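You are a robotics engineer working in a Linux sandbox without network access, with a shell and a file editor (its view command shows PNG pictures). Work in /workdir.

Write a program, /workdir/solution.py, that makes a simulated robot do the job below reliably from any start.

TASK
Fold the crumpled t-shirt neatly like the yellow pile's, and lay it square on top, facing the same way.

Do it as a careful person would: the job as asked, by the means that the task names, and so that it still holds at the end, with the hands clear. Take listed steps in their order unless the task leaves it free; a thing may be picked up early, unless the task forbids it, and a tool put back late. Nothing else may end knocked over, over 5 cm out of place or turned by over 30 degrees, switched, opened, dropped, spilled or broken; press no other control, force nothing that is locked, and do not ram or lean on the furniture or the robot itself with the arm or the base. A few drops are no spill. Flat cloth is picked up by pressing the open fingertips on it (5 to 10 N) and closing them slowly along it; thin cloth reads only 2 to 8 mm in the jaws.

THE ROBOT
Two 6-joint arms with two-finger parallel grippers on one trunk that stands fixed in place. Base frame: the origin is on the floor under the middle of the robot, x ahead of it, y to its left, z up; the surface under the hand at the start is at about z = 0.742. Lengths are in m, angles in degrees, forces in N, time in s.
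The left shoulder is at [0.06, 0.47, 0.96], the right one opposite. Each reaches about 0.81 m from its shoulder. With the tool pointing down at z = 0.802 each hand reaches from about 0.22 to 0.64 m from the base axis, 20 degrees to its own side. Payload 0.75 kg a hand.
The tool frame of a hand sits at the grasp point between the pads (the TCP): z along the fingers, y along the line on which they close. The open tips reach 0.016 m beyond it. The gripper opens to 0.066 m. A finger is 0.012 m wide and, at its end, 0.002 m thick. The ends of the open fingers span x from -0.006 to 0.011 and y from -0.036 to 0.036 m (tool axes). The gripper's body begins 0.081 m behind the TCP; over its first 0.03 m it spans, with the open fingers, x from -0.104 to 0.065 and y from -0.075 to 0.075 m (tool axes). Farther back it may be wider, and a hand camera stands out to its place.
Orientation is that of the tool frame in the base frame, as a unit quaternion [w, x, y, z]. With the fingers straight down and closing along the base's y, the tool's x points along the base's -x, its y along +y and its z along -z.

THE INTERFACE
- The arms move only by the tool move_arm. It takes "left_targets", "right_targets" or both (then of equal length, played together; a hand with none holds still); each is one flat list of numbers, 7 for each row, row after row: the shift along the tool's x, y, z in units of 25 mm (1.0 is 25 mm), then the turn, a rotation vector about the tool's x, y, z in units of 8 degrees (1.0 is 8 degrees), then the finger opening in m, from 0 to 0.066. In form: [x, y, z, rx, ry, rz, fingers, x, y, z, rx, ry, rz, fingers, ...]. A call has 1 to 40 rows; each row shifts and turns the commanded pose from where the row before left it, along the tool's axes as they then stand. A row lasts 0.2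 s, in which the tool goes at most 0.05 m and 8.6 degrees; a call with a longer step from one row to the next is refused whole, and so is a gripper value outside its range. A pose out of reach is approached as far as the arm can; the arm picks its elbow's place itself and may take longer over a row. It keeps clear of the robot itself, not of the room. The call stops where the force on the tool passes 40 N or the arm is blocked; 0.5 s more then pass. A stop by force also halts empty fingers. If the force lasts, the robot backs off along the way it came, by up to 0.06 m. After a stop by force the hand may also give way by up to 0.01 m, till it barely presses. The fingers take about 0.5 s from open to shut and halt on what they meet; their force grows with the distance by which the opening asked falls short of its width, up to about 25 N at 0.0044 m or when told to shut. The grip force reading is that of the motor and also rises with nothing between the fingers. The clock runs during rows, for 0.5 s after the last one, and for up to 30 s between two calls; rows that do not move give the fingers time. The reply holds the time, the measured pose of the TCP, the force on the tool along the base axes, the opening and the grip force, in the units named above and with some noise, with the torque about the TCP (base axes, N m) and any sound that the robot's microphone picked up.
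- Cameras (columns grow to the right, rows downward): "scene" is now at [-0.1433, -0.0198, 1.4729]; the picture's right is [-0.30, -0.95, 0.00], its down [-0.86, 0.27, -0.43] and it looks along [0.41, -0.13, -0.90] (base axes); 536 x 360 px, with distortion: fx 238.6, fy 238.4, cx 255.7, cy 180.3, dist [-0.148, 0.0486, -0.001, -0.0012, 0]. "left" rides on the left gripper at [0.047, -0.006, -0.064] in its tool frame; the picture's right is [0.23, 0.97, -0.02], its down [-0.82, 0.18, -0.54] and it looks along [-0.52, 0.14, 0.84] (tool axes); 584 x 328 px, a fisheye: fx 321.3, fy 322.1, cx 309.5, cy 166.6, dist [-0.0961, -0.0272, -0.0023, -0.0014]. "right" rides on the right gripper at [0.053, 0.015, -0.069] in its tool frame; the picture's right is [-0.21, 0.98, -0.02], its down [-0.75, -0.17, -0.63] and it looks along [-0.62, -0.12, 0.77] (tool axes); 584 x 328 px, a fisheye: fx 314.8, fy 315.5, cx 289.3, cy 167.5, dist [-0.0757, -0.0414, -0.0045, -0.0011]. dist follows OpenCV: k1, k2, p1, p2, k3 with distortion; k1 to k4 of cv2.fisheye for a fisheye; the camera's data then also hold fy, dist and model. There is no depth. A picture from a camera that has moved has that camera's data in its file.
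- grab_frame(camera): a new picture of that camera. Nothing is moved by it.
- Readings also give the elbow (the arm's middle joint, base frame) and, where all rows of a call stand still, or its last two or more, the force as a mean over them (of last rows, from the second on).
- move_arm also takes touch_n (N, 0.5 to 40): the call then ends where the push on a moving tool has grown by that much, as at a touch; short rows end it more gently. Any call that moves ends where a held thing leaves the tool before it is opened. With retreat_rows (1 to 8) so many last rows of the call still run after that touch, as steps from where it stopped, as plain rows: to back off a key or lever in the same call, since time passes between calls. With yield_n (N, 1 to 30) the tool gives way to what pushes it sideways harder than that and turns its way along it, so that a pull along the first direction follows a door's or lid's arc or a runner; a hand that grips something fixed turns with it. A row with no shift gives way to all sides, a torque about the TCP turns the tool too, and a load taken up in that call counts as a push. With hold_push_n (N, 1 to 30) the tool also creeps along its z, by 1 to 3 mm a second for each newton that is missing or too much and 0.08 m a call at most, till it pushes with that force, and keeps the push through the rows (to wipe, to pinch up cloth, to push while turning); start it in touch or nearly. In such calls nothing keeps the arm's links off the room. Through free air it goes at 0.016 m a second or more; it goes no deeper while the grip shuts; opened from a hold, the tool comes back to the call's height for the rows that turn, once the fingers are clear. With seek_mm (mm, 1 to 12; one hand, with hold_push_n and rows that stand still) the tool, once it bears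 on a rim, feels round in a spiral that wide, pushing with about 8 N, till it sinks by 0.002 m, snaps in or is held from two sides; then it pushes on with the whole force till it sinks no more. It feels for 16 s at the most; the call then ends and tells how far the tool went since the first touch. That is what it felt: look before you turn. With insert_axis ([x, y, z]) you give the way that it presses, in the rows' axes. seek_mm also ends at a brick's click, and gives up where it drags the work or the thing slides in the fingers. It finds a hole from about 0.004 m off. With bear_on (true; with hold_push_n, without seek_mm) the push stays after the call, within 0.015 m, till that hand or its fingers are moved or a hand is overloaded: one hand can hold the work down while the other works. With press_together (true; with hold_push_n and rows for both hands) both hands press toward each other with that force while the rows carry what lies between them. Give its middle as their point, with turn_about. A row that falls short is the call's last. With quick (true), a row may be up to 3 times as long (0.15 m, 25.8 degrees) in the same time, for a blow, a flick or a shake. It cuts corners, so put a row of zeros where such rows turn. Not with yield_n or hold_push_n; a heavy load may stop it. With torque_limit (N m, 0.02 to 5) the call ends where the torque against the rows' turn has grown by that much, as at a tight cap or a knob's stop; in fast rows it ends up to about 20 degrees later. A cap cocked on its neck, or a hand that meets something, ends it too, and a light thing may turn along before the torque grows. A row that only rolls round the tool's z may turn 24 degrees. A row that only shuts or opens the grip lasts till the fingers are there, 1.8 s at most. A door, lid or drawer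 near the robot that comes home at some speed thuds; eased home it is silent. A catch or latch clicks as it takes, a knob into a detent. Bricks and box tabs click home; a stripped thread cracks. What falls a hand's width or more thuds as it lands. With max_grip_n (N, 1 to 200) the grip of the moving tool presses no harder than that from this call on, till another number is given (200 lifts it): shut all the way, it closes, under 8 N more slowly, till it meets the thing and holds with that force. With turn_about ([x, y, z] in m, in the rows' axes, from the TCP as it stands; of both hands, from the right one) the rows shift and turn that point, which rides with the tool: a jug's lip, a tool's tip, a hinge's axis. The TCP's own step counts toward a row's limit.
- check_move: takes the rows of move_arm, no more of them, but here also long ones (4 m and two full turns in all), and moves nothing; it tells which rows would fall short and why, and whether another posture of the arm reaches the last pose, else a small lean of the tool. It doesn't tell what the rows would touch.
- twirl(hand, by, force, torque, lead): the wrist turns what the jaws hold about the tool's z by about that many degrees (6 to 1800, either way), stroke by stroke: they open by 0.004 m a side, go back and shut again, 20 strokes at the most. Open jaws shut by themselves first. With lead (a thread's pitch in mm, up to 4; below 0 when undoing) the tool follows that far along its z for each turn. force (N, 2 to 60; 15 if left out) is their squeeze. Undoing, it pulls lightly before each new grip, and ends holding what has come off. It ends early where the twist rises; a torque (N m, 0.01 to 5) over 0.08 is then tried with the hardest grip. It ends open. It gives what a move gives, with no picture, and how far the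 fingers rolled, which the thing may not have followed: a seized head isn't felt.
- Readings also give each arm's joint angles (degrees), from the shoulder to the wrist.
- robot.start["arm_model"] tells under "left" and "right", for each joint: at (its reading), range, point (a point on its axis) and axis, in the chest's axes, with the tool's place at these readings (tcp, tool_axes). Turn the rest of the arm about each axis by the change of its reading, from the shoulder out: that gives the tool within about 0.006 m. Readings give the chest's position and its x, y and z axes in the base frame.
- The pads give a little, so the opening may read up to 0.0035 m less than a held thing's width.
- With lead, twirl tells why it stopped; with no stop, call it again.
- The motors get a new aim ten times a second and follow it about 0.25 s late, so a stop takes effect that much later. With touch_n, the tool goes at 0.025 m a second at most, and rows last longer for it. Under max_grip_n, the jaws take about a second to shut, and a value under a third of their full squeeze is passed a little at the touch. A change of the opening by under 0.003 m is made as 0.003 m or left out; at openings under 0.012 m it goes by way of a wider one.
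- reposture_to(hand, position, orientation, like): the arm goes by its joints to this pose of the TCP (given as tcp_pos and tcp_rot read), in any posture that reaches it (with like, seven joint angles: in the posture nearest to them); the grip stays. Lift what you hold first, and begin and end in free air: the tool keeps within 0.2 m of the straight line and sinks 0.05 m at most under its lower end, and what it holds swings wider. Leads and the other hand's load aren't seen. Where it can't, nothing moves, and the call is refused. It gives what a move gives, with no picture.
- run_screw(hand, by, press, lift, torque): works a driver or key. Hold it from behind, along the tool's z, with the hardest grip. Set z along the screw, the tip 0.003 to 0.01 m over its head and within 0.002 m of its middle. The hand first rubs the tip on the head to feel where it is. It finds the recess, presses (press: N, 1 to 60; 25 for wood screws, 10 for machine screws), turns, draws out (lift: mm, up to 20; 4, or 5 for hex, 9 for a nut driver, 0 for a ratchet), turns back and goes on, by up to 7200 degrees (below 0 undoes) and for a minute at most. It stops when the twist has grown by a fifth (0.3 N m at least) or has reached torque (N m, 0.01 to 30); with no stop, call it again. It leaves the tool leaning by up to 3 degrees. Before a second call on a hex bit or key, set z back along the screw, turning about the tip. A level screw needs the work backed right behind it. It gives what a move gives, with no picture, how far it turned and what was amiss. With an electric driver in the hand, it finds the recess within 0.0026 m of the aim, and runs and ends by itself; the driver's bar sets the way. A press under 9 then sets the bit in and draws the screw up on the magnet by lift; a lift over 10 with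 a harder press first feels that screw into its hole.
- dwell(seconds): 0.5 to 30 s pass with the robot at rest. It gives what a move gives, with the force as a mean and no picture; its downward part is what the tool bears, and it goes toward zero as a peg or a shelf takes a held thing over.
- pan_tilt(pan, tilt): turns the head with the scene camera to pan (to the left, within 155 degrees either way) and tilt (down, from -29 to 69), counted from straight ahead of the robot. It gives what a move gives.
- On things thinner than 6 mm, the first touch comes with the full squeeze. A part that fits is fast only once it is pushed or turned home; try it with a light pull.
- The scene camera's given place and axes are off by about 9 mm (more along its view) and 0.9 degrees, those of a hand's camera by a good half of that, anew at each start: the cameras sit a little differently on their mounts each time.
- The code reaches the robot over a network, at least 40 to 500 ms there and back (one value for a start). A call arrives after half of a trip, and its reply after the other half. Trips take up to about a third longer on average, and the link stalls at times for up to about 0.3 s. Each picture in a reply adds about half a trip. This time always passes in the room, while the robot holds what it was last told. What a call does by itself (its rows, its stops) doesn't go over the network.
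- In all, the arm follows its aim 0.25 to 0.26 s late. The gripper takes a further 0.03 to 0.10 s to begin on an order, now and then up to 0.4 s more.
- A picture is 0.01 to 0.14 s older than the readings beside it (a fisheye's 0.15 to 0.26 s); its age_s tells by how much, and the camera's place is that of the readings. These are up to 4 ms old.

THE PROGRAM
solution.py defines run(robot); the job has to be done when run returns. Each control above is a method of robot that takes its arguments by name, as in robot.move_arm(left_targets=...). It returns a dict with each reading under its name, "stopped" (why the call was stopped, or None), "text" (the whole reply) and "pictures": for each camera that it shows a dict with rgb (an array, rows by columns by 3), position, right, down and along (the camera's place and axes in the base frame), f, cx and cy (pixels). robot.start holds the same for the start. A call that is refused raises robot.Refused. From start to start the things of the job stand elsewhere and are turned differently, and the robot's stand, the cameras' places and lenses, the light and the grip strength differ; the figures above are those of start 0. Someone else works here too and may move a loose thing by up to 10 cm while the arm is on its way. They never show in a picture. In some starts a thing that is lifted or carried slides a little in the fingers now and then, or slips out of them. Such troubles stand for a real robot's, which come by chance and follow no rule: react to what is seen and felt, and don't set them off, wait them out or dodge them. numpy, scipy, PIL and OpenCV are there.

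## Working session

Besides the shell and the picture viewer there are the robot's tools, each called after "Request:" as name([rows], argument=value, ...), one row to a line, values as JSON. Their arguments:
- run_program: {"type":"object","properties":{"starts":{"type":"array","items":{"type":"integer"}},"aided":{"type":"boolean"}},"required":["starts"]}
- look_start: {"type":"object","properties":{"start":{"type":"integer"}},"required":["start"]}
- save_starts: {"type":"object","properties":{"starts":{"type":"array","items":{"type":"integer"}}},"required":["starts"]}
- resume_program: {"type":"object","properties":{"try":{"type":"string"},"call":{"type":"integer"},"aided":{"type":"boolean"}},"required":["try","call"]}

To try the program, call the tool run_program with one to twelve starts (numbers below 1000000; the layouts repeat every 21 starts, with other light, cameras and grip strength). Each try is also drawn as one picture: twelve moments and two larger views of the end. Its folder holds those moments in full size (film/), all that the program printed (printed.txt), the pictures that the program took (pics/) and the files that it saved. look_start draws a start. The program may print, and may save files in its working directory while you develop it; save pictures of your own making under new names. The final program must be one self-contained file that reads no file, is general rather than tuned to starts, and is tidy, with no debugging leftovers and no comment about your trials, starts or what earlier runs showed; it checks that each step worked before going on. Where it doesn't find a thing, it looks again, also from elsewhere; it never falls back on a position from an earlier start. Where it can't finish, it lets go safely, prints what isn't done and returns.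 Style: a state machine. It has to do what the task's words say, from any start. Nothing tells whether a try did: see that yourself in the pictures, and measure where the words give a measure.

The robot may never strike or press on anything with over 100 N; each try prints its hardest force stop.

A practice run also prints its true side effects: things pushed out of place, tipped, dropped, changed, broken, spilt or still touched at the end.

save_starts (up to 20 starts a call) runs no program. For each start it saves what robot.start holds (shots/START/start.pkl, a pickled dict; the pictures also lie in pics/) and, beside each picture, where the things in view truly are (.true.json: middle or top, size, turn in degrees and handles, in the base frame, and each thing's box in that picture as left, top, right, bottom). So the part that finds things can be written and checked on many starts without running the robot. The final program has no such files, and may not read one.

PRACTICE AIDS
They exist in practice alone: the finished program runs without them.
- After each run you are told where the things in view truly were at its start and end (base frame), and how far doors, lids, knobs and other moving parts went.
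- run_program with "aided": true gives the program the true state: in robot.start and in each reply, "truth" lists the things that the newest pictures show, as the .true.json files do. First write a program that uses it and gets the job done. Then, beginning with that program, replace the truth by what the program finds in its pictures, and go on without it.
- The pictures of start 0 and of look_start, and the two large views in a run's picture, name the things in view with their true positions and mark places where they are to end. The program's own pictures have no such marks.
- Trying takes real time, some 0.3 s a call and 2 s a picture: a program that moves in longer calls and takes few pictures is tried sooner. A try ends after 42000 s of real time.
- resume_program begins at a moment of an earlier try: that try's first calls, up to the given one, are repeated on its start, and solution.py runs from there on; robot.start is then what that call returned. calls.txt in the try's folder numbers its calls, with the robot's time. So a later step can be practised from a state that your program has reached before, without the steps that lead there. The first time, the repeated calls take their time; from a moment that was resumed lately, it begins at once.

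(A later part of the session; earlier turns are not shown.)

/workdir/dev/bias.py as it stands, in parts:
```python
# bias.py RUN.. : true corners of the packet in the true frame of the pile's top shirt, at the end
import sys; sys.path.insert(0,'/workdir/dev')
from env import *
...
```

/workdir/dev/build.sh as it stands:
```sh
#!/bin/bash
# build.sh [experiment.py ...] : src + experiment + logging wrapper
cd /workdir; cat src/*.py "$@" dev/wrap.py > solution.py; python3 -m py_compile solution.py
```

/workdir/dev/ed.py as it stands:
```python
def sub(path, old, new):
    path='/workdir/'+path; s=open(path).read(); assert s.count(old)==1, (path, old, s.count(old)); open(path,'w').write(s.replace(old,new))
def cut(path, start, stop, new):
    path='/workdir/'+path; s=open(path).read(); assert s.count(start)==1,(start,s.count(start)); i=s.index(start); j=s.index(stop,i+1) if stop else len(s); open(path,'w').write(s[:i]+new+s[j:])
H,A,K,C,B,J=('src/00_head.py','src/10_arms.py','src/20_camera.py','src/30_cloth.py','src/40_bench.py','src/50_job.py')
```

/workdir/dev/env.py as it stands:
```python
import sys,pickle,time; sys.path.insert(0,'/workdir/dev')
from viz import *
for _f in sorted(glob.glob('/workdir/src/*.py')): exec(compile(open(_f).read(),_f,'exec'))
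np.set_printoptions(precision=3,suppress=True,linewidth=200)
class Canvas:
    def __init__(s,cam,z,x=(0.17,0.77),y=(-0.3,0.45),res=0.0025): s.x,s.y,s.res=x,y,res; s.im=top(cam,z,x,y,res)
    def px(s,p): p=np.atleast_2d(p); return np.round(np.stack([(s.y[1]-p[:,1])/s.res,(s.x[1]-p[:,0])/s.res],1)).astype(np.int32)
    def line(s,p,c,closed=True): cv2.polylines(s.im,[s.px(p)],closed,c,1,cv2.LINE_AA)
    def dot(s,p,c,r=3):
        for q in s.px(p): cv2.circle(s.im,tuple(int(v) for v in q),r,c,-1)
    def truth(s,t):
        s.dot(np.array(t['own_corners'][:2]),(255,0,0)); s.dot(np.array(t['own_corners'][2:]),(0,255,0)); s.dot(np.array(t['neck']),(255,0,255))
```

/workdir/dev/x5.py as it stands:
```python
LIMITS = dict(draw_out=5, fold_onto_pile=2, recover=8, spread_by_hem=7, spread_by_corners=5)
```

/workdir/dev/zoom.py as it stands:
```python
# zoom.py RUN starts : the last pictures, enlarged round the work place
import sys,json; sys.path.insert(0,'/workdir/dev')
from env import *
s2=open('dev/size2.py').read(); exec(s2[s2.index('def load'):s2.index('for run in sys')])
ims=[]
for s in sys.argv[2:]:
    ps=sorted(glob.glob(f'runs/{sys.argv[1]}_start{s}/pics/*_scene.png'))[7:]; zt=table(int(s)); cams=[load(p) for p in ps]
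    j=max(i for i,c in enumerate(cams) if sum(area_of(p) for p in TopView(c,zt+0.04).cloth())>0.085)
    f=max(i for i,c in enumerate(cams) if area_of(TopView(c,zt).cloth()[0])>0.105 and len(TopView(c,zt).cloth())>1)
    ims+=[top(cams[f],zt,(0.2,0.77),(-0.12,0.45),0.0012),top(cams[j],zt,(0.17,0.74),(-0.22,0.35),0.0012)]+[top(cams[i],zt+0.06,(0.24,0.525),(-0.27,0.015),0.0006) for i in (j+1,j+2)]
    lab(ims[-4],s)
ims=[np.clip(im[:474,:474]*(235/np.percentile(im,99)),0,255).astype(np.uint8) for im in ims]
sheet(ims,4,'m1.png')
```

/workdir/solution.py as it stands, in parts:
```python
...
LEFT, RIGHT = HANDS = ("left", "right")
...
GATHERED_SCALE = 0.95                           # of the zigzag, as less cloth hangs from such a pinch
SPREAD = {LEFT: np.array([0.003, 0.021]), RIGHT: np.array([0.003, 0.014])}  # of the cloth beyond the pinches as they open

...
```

View /workdir/m1.png

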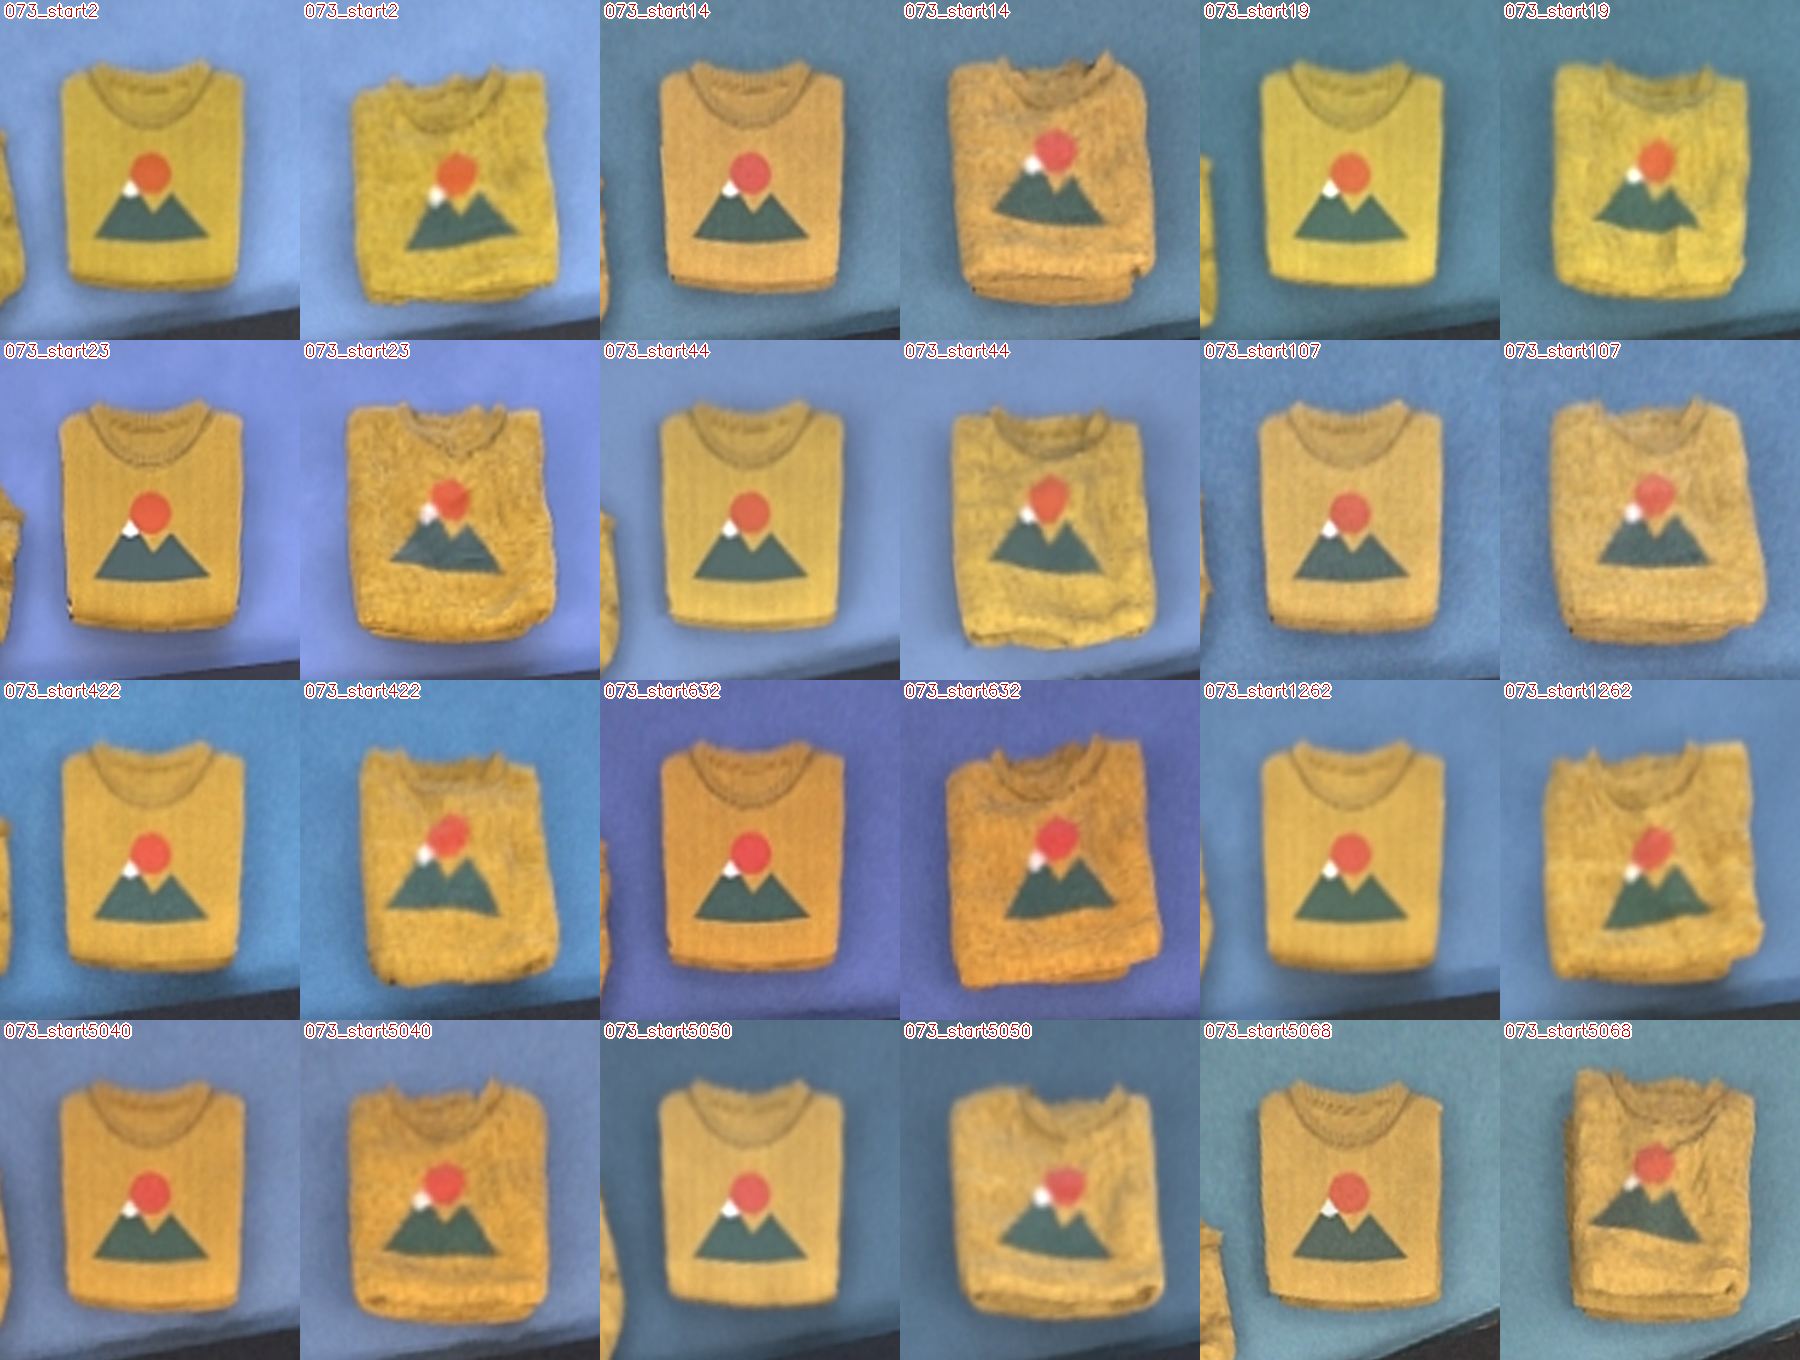

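```bash
cd /workdir && cat > /tmp/e.py <<'EOF'
import sys; sys.path.insert(0,'/workdir/dev')
from ed import *
sub(J,"SPREAD = {LEFT: np.array([0.003, 0.021]), RIGHT: np.array([0.003, 0.014])}","SPREAD = {LEFT: np.array([0.003, 0.023]), RIGHT: np.array([0.003, 0.014])}")
EOF
python3 /tmp/e.py && dev/build.sh dev/x5.py && r=036_1 && python3 dev/mock.py $r:0 $r:1 $r:3 $r:5 $r:7 $r:8 $r:9 $r:10 $r:10 $r:10 $r:12 $r:12 $r:13 $r:14 $r:14 | tail -3; cat src/*.py > solution.py; python3 -m py_compile solution.py; cp -r src old/v074; grep -nE "open\(|pickle|truth" solution.py; wc -l solution.py
```

```text
DISORDER 0.18 (array([-0.009,  0.002]), 0) []
The shirt lies folded on the pile.

1277 solution.py
```

Request:
run_program(starts=[642,643,644,645,646,647,648,649,650,651,652,653])

```text
start 642: the program ran to its end; ended at 220 s after 119 calls; force stops 0; side effects: none; picture: runs/074_start642/film.png
truly, at the start (base frame, m): yellow souvenir t-shirt middle [0.426, -0.182, 0.767], its own corners (two of the hem, then the upper outer ends) [[0.369, -0.15, 0.741], [0.377, -0.242, 0.741], [0.4, -0.275, 0.74], [0.402, -0.092, 0.74]], the middle of its top edge [0.518, -0.225, 0.741], 20% lying open; folded yellow t-shirt middle [0.4, -0.509, 0.771], turned -92.0 degrees; folded yellow t-shirt middle [0.412, -0.504, 0.749], turned -95.0 degrees
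truly, at the end (base frame, m): yellow souvenir t-shirt middle [0.377, -0.501, 0.793], its own corners (two of the hem, then the upper outer ends) [[0.464, -0.513, 0.784], [0.442, -0.555, 0.794], [0.39, -0.459, 0.792], [0.418, -0.559, 0.782]], the middle of its top edge [0.49, -0.499, 0.783], 27% lying open; folded yellow t-shirt middle [0.391, -0.501, 0.771], turned -88.0 degrees; folded yellow t-shirt middle [0.403, -0.497, 0.749], turned -88.0 degrees
The shirt lies folded on the pile.

start 643: the program ran to its end; ended at 210 s after 101 calls; force stops 0; side effects: none; picture: runs/074_start643/film.png
truly, at the start (base frame, m): yellow souvenir t-shirt middle [0.305, 0.049, 0.759], its own corners (two of the hem, then the upper outer ends) [[0.244, 0.071, 0.733], [0.266, -0.018, 0.733], [0.295, -0.047, 0.733], [0.267, 0.134, 0.733]], the middle of its top edge [0.404, 0.022, 0.733], 20% lying open; folded yellow t-shirt middle [0.463, -0.258, 0.763], turned -100.0 degrees; folded yellow t-shirt middle [0.473, -0.259, 0.741], turned -102.0 degrees
truly, at the end (base frame, m): yellow souvenir t-shirt middle [0.448, -0.248, 0.785], its own corners (two of the hem, then the upper outer ends) [[0.55, -0.233, 0.774], [0.498, -0.304, 0.787], [0.481, -0.24, 0.782], [0.454, -0.281, 0.774]], the middle of its top edge [0.56, -0.265, 0.781], 29% lying open
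The shirt lies folded on the pile.

start 644: the program ran to its end; ended at 185 s after 107 calls; force stops 0; side effects: none; picture: runs/074_start644/film.png
truly, at the start (base frame, m): yellow souvenir t-shirt middle [0.402, -0.078, 0.777], its own corners (two of the hem, then the upper outer ends) [[0.338, -0.066, 0.751], [0.375, -0.15, 0.751], [0.408, -0.174, 0.75], [0.351, 0.0, 0.75]], the middle of its top edge [0.504, -0.089, 0.751], 20% lying open; folded yellow t-shirt middle [0.465, -0.431, 0.78], turned -105.0 degrees
truly, at the end (base frame, m): yellow souvenir t-shirt middle [0.439, -0.427, 0.803], its own corners (two of the hem, then the upper outer ends) [[0.503, -0.443, 0.802], [0.479, -0.489, 0.804], [0.46, -0.395, 0.801], [0.481, -0.463, 0.792]], the middle of its top edge [0.556, -0.463, 0.792], 30% lying open; folded yellow t-shirt middle [0.452, -0.435, 0.78], turned -103.0 degrees; folded yellow t-shirt middle [0.456, -0.442, 0.759], turned -102.0 degrees
The shirt lies folded on the pile.

start 645: the program ran to its end; ended at 220 s after 112 calls; force stops 0; side effects: none; picture: runs/074_start645/film.png
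truly, at the start (base frame, m): yellow souvenir t-shirt middle [0.442, 0.008, 0.761], its own corners (two of the hem, then the upper outer ends) [[0.378, 0.022, 0.734], [0.412, -0.063, 0.734], [0.444, -0.089, 0.734], [0.393, 0.087, 0.734]], the middle of its top edge [0.543, -0.007, 0.734], 20% lying open; folded yellow t-shirt middle [0.329, -0.289, 0.764], turned -71.0 degrees; folded yellow t-shirt middle [0.338, -0.28, 0.743], turned -74.0 degrees
truly, at the end (base frame, m): yellow souvenir t-shirt middle [0.349, -0.283, 0.785], its own corners (two of the hem, then the upper outer ends) [[0.418, -0.258, 0.784], [0.424, -0.3, 0.778], [0.345, -0.261, 0.792], [0.408, -0.297, 0.776]], the middle of its top edge [0.468, -0.263, 0.776], 29% lying open; folded yellow t-shirt middle [0.358, -0.285, 0.764], turned -76.0 degrees
The shirt lies folded on the pile.

start 646: the program ran to its end; ended at 225 s after 100 calls; force stops 0; side effects: none; picture: runs/074_start646/film.png
truly, at the start (base frame, m): yellow souvenir t-shirt middle [0.466, -0.033, 0.759], its own corners (two of the hem, then the upper outer ends) [[0.402, -0.019, 0.733], [0.437, -0.104, 0.733], [0.469, -0.129, 0.732], [0.416, 0.046, 0.732]], the middle of its top edge [0.567, -0.046, 0.733], 20% lying open; folded yellow t-shirt middle [0.339, -0.306, 0.762], turned -86.0 degrees; folded yellow t-shirt middle [0.349, -0.302, 0.741], turned -88.0 degrees
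truly, at the end (base frame, m): yellow souvenir t-shirt middle [0.332, -0.313, 0.784], its own corners (two of the hem, then the upper outer ends) [[0.417, -0.275, 0.774], [0.4, -0.308, 0.775], [0.34, -0.264, 0.782], [0.368, -0.344, 0.774]], the middle of its top edge [0.447, -0.316, 0.774], 29% lying open; folded yellow t-shirt middle [0.343, -0.313, 0.762], turned -87.0 degrees; folded yellow t-shirt middle [0.35, -0.315, 0.741], turned -88.0 degrees
The shirt lies folded on the pile.

start 647: the program ran to its end; ended at 208 s after 107 calls; force stops 0; side effects: none; picture: runs/074_start647/film.png
truly, at the start (base frame, m): yellow souvenir t-shirt middle [0.447, -0.15, 0.766], its own corners (two of the hem, then the upper outer ends) [[0.384, -0.133, 0.739], [0.414, -0.22, 0.739], [0.445, -0.247, 0.739], [0.402, -0.069, 0.739]], the middle of its top edge [0.547, -0.17, 0.739], 21% lying open; folded yellow t-shirt middle [0.463, -0.401, 0.769], turned -97.0 degrees; folded yellow t-shirt middle [0.473, -0.4, 0.748], turned -100.0 degrees
truly, at the end (base frame, m): yellow souvenir t-shirt middle [0.436, -0.401, 0.79], its own corners (two of the hem, then the upper outer ends) [[0.516, -0.392, 0.781], [0.515, -0.434, 0.783], [0.474, -0.365, 0.788], [0.446, -0.441, 0.78]], the middle of its top edge [0.553, -0.414, 0.781], 29% lying open; folded yellow t-shirt middle [0.458, -0.406, 0.769], turned -94.0 degrees; folded yellow t-shirt middle [0.469, -0.406, 0.748], turned -94.0 degrees
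The shirt lies folded on the pile.

start 648: the program ran to its end; ended at 202 s after 118 calls; force stops 0; side effects: none; picture: runs/074_start648/film.png
truly, at the start (base frame, m): yellow souvenir t-shirt middle [0.464, -0.077, 0.769], its own corners (two of the hem, then the upper outer ends) [[0.399, -0.07, 0.743], [0.442, -0.151, 0.743], [0.476, -0.173, 0.743], [0.408, -0.003, 0.743]], the middle of its top edge [0.566, -0.082, 0.743], 20% lying open; folded yellow t-shirt middle [0.403, -0.37, 0.773], turned -96.0 degrees; folded yellow t-shirt middle [0.413, -0.371, 0.752], turned -99.0 degrees
truly, at the end (base frame, m): yellow souvenir t-shirt middle [0.388, -0.349, 0.796], its own corners (two of the hem, then the upper outer ends) [[0.467, -0.362, 0.786], [0.45, -0.351, 0.797], [0.424, -0.36, 0.798], [0.44, -0.375, 0.784]], the middle of its top edge [0.504, -0.378, 0.787], 29% lying open; folded yellow t-shirt middle [0.395, -0.364, 0.773], turned -94.0 degrees; folded yellow t-shirt middle [0.406, -0.356, 0.752], turned -93.0 degrees
The shirt lies folded on the pile.

start 649: the program ran to its end; ended at 196 s after 112 calls; force stops 0; side effects: none; picture: runs/074_start649/film.png
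truly, at the start (base frame, m): yellow souvenir t-shirt middle [0.427, -0.122, 0.771], its own corners (two of the hem, then the upper outer ends) [[0.37, -0.088, 0.745], [0.376, -0.18, 0.745], [0.398, -0.214, 0.744], [0.405, -0.031, 0.744]], the middle of its top edge [0.518, -0.167, 0.745], 21% lying open; folded yellow t-shirt middle [0.304, -0.479, 0.774], turned -103.0 degrees; folded yellow t-shirt middle [0.314, -0.483, 0.753], turned -106.0 degrees
truly, at the end (base frame, m): yellow souvenir t-shirt middle [0.312, -0.473, 0.794], its own corners (two of the hem, then the upper outer ends) [[0.395, -0.473, 0.786], [0.388, -0.521, 0.786], [0.346, -0.44, 0.793], [0.341, -0.509, 0.786]], the middle of its top edge [0.421, -0.511, 0.786], 30% lying open; folded yellow t-shirt middle [0.326, -0.48, 0.774], turned -105.0 degrees; folded yellow t-shirt middle [0.337, -0.489, 0.753], turned -105.0 degrees
The shirt lies folded on the pile.

start 650: the program ran to its end; ended at 190 s after 101 calls; force stops 0; side effects: none; picture: runs/074_start650/film.png
truly, at the start (base frame, m): yellow souvenir t-shirt middle [0.39, -0.095, 0.766], its own corners (two of the hem, then the upper outer ends) [[0.34, -0.052, 0.74], [0.329, -0.143, 0.74], [0.345, -0.181, 0.739], [0.385, -0.002, 0.739]], the middle of its top edge [0.471, -0.156, 0.74], 20% lying open; folded yellow t-shirt middle [0.42, -0.518, 0.769], turned -60.0 degrees; folded yellow t-shirt middle [0.426, -0.513, 0.748], turned -63.0 degrees
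truly, at the end (base frame, m): yellow souvenir t-shirt middle [0.409, -0.508, 0.793], its own corners (two of the hem, then the upper outer ends) [[0.486, -0.475, 0.781], [0.497, -0.489, 0.781], [0.403, -0.458, 0.788], [0.442, -0.521, 0.781]], the middle of its top edge [0.515, -0.465, 0.785], 27% lying open; folded yellow t-shirt middle [0.424, -0.512, 0.769], turned -60.0 degrees; folded yellow t-shirt middle [0.43, -0.51, 0.748], turned -61.0 degrees
The shirt lies folded on the pile.

start 651: the program ran to its end; ended at 178 s after 102 calls; force stops 0; side effects: none; picture: runs/074_start651/film.png
truly, at the start (base frame, m): yellow souvenir t-shirt middle [0.412, 0.068, 0.77], its own corners (two of the hem, then the upper outer ends) [[0.347, 0.073, 0.744], [0.392, -0.007, 0.744], [0.427, -0.027, 0.743], [0.352, 0.14, 0.743]], the middle of its top edge [0.514, 0.068, 0.744], 20% lying open; folded yellow t-shirt middle [0.323, -0.268, 0.773], turned -83.0 degrees; folded yellow t-shirt middle [0.335, -0.26, 0.752], turned -86.0 degrees
truly, at the end (base frame, m): yellow souvenir t-shirt middle [0.311, -0.246, 0.799], its own corners (two of the hem, then the upper outer ends) [[0.377, -0.252, 0.795], [0.394, -0.252, 0.792], [0.344, -0.219, 0.8], [0.343, -0.287, 0.785]], the middle of its top edge [0.428, -0.224, 0.785], 28% lying open
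The shirt lies folded on the pile.

start 652: the program ran to its end; ended at 189 s after 101 calls; force stops 0; side effects: none; picture: runs/074_start652/film.png
truly, at the start (base frame, m): yellow souvenir t-shirt middle [0.494, 0.022, 0.767], its own corners (two of the hem, then the upper outer ends) [[0.432, 0.045, 0.741], [0.454, -0.044, 0.741], [0.482, -0.074, 0.74], [0.456, 0.108, 0.74]], the middle of its top edge [0.592, -0.006, 0.741], 20% lying open; folded yellow t-shirt middle [0.505, -0.301, 0.77], turned -95.0 degrees; folded yellow t-shirt middle [0.515, -0.304, 0.749], turned -98.0 degrees
truly, at the end (base frame, m): yellow souvenir t-shirt middle [0.491, -0.288, 0.794], its own corners (two of the hem, then the upper outer ends) [[0.576, -0.278, 0.786], [0.565, -0.315, 0.783], [0.488, -0.252, 0.797], [0.534, -0.309, 0.782]], the middle of its top edge [0.605, -0.31, 0.784], 28% lying open
The shirt lies folded on the pile.

start 653: the program ran to its end; ended at 314 s after 163 calls; force stops 0; side effects: none; picture: runs/074_start653/film.png
truly, at the start (base frame, m): yellow souvenir t-shirt middle [0.459, -0.115, 0.768], its own corners (two of the hem, then the upper outer ends) [[0.394, -0.113, 0.741], [0.443, -0.19, 0.741], [0.479, -0.209, 0.741], [0.396, -0.046, 0.741]], the middle of its top edge [0.561, -0.11, 0.741], 20% lying open; folded yellow t-shirt middle [0.445, -0.505, 0.771], turned -88.0 degrees; folded yellow t-shirt middle [0.457, -0.497, 0.75], turned -90.0 degrees
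truly, at the end (base frame, m): yellow souvenir t-shirt middle [0.417, -0.513, 0.795], its own corners (two of the hem, then the upper outer ends) [[0.465, -0.551, 0.783], [0.487, -0.54, 0.787], [0.415, -0.475, 0.799], [0.493, -0.533, 0.782]], the middle of its top edge [0.544, -0.531, 0.783], 31% lying open; folded yellow t-shirt middle [0.434, -0.507, 0.771], turned -84.0 degrees; folded yellow t-shirt middle [0.444, -0.502, 0.75], turned -84.0 degrees
stretch: the trailing corner can't be taken
The shirt lies folded on the pile.
```

```bash
cd /workdir && python3 dev/size2.py 074; cat src/*.py | cmp - solution.py && echo same
```

```text
074_start642   | L   89 R  -92 W  181 far  107 near -120 | L   91 R  -92 W  183 far  108 near -131 | L   90 R  -95 W  185 far  108 near -131 | sun [1. 9.] turn -1
074_start643   | L   88 R  -91 W  179 far  107 near -123 | L  107 R  -90 W  197 far  117 near -135 | L  107 R  -94 W  201 far  116 near -135 | sun [1. 5.] turn 1
074_start644   | L   87 R  -91 W  178 far  105 near -121 | L  101 R  -94 W  195 far  116 near -133 | L  101 R  -96 W  197 far  116 near -133 | sun [9. 1.] turn 1
074_start645   | L   89 R  -91 W  180 far  107 near -121 | L  103 R  -96 W  199 far  124 near -133 | L  103 R  -99 W  202 far  124 near -133 | sun [10. -7.] turn -5
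074_start646   | L   90 R  -90 W  180 far  105 near -120 | L   99 R  -93 W  192 far  112 near -132 | L   98 R  -97 W  195 far  111 near -132 | sun [-2. -2.] turn -1
074_start647   | L   90 R  -92 W  182 far  109 near -120 | L   97 R  -96 W  193 far  104 near -136 | L   98 R  -98 W  196 far  103 near -136 | sun [-9. -1.] turn -1
074_start648   | L   89 R  -91 W  180 far  107 near -117 | L  111 R  -95 W  206 far  114 near -129 | L  111 R -100 W  211 far  114 near -129 | sun [14.  4.] turn -1
074_start649   | L   89 R  -90 W  179 far  106 near -115 | L  103 R  -95 W  198 far  104 near -127 | L  103 R  -97 W  200 far  104 near -127 | sun [-5. -4.] turn 1
074_start650   | L   89 R  -90 W  179 far  105 near -119 | L  101 R  -88 W  189 far  111 near -130 | L  103 R  -89 W  192 far  112 near -130 | sun [ 5. -2.] turn -1
074_start651   | L   87 R  -87 W  174 far  103 near -115 | L   97 R  -86 W  183 far  100 near -127 | L   98 R  -89 W  187 far   99 near -127 | sun [ 7. 11.] turn -1
074_start652   | L   89 R  -90 W  179 far  106 near -122 | L  102 R  -92 W  194 far  116 near -134 | L  102 R  -97 W  199 far  115 near -134 | sun [10. -6.] turn -1
074_start653   | L   90 R  -93 W  183 far  109 near -122 | L   96 R -100 W  196 far  126 near -134 | L   93 R -111 W  204 far  127 near -134 | sun [  8. -14.] turn -0
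same
```

View /workdir/m1.png

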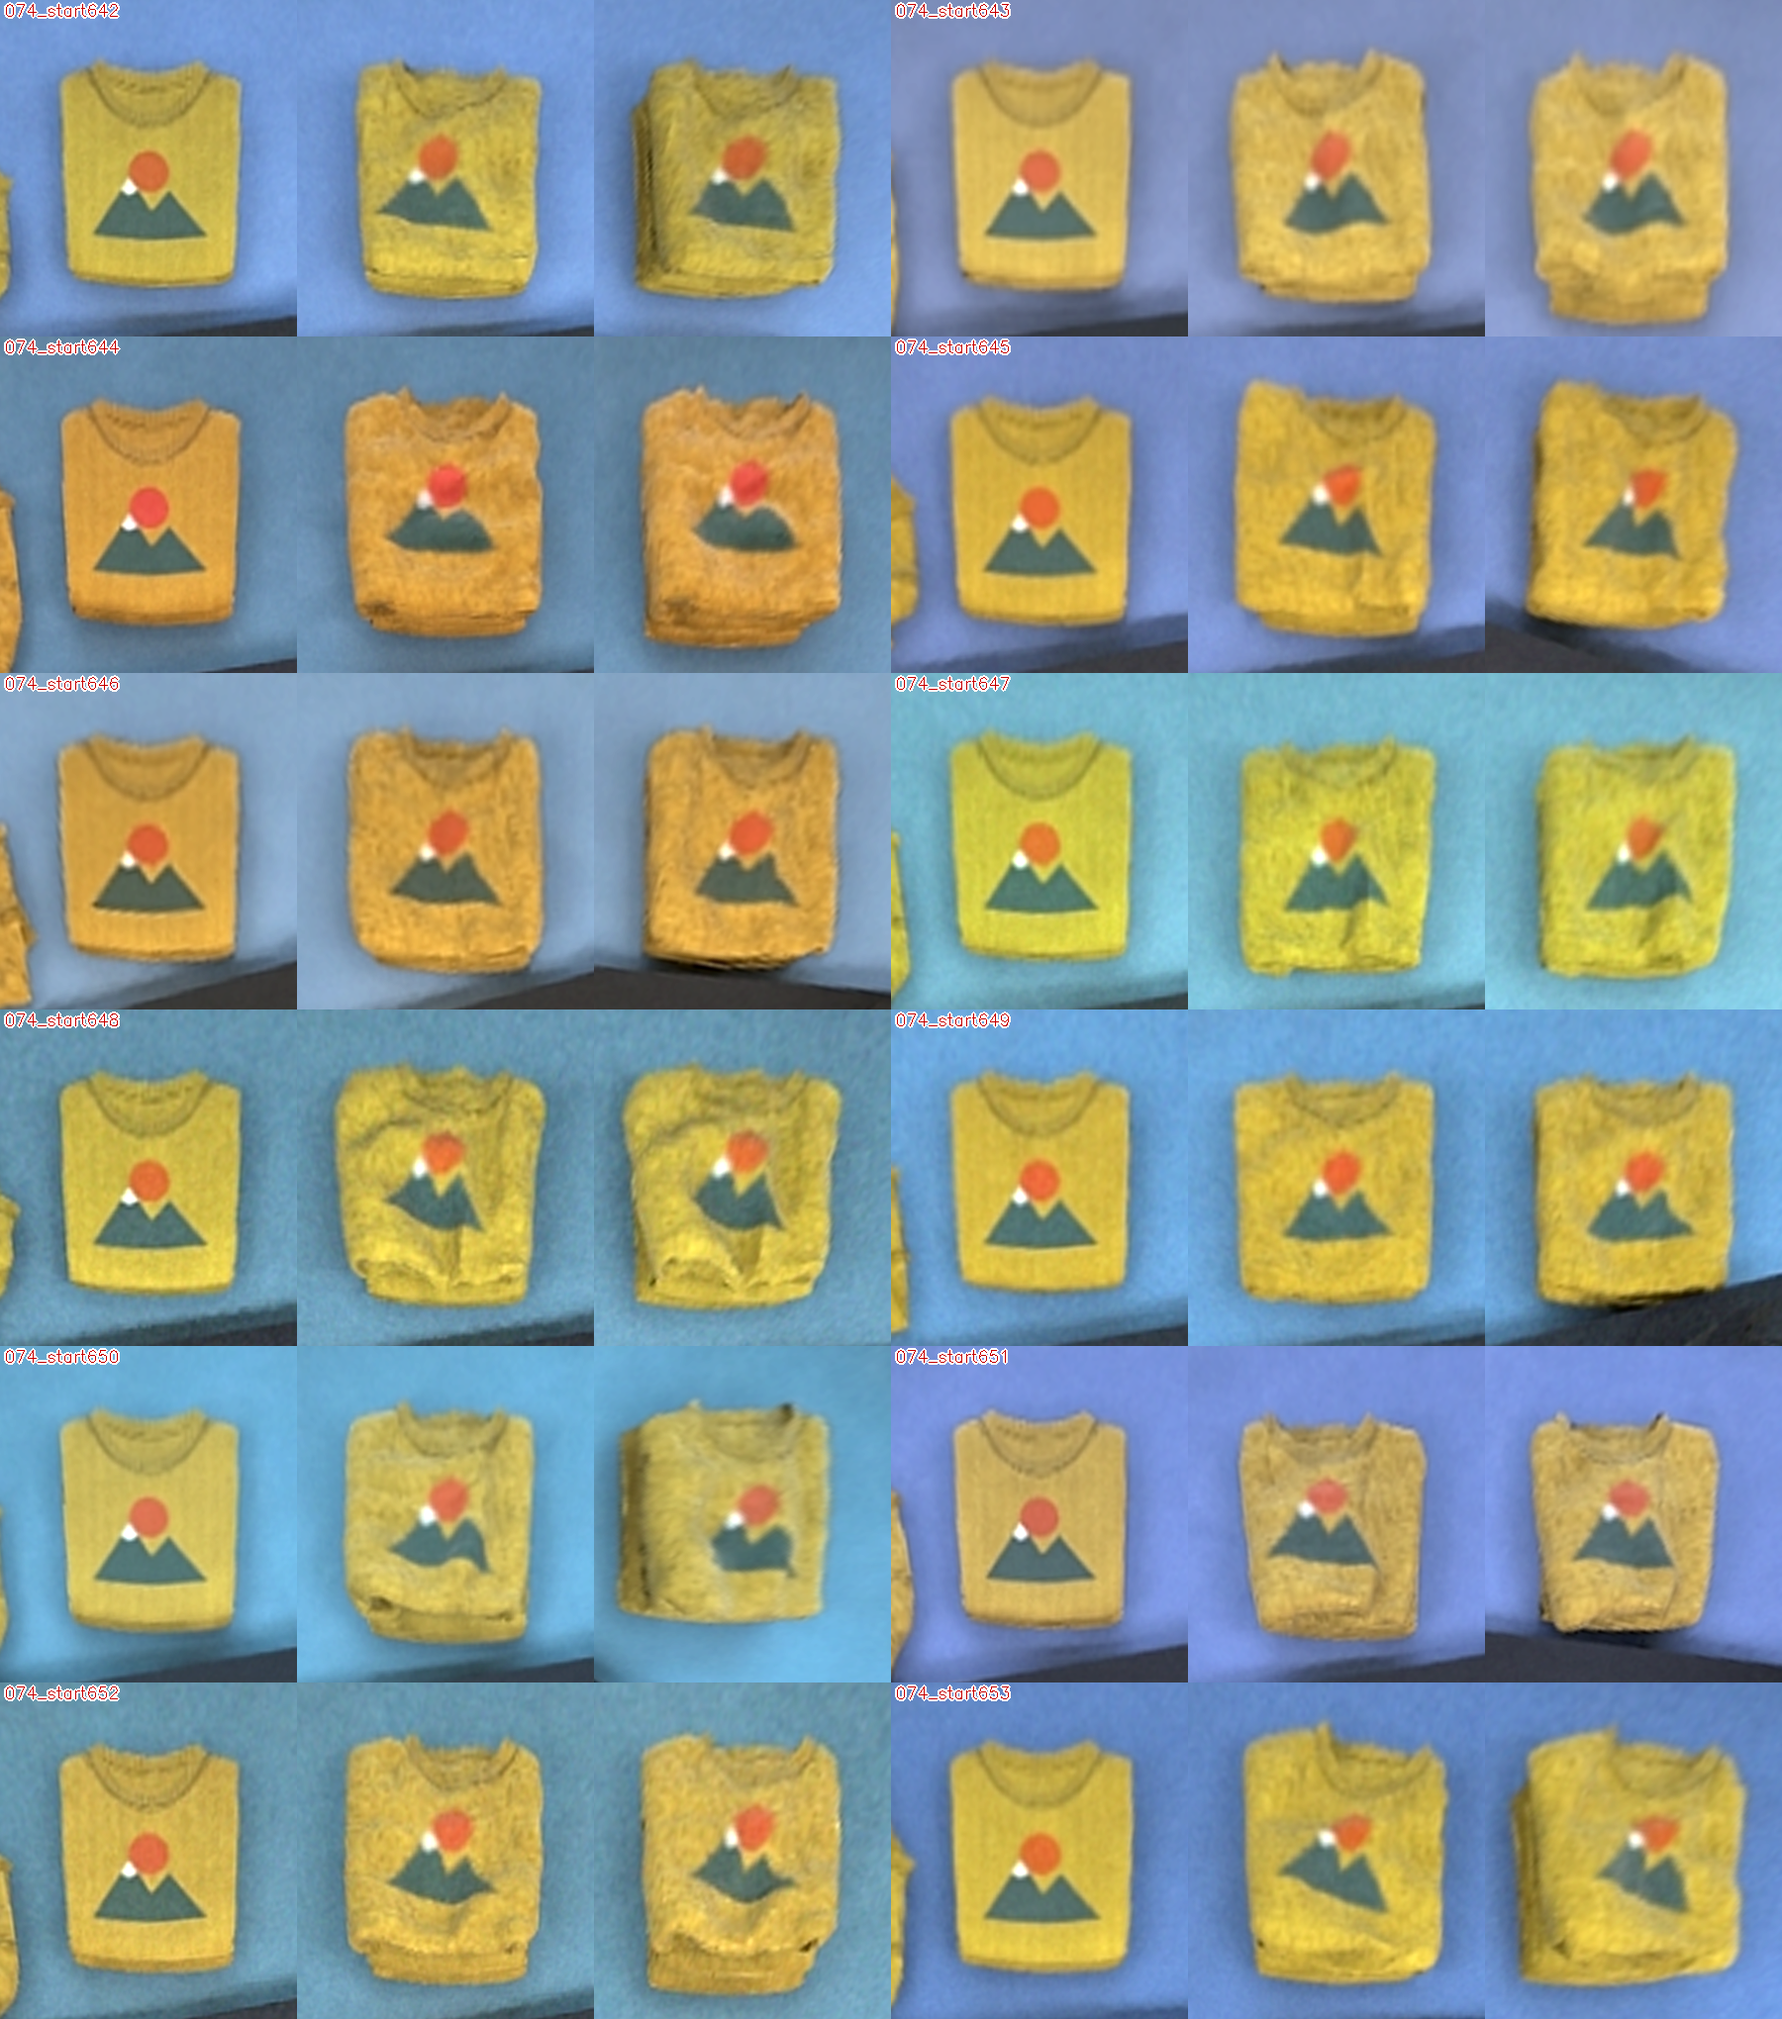

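```bash
cd /workdir && python3 dev/zoom.py 074 648 651 653 645
```

```text
(no output)
```

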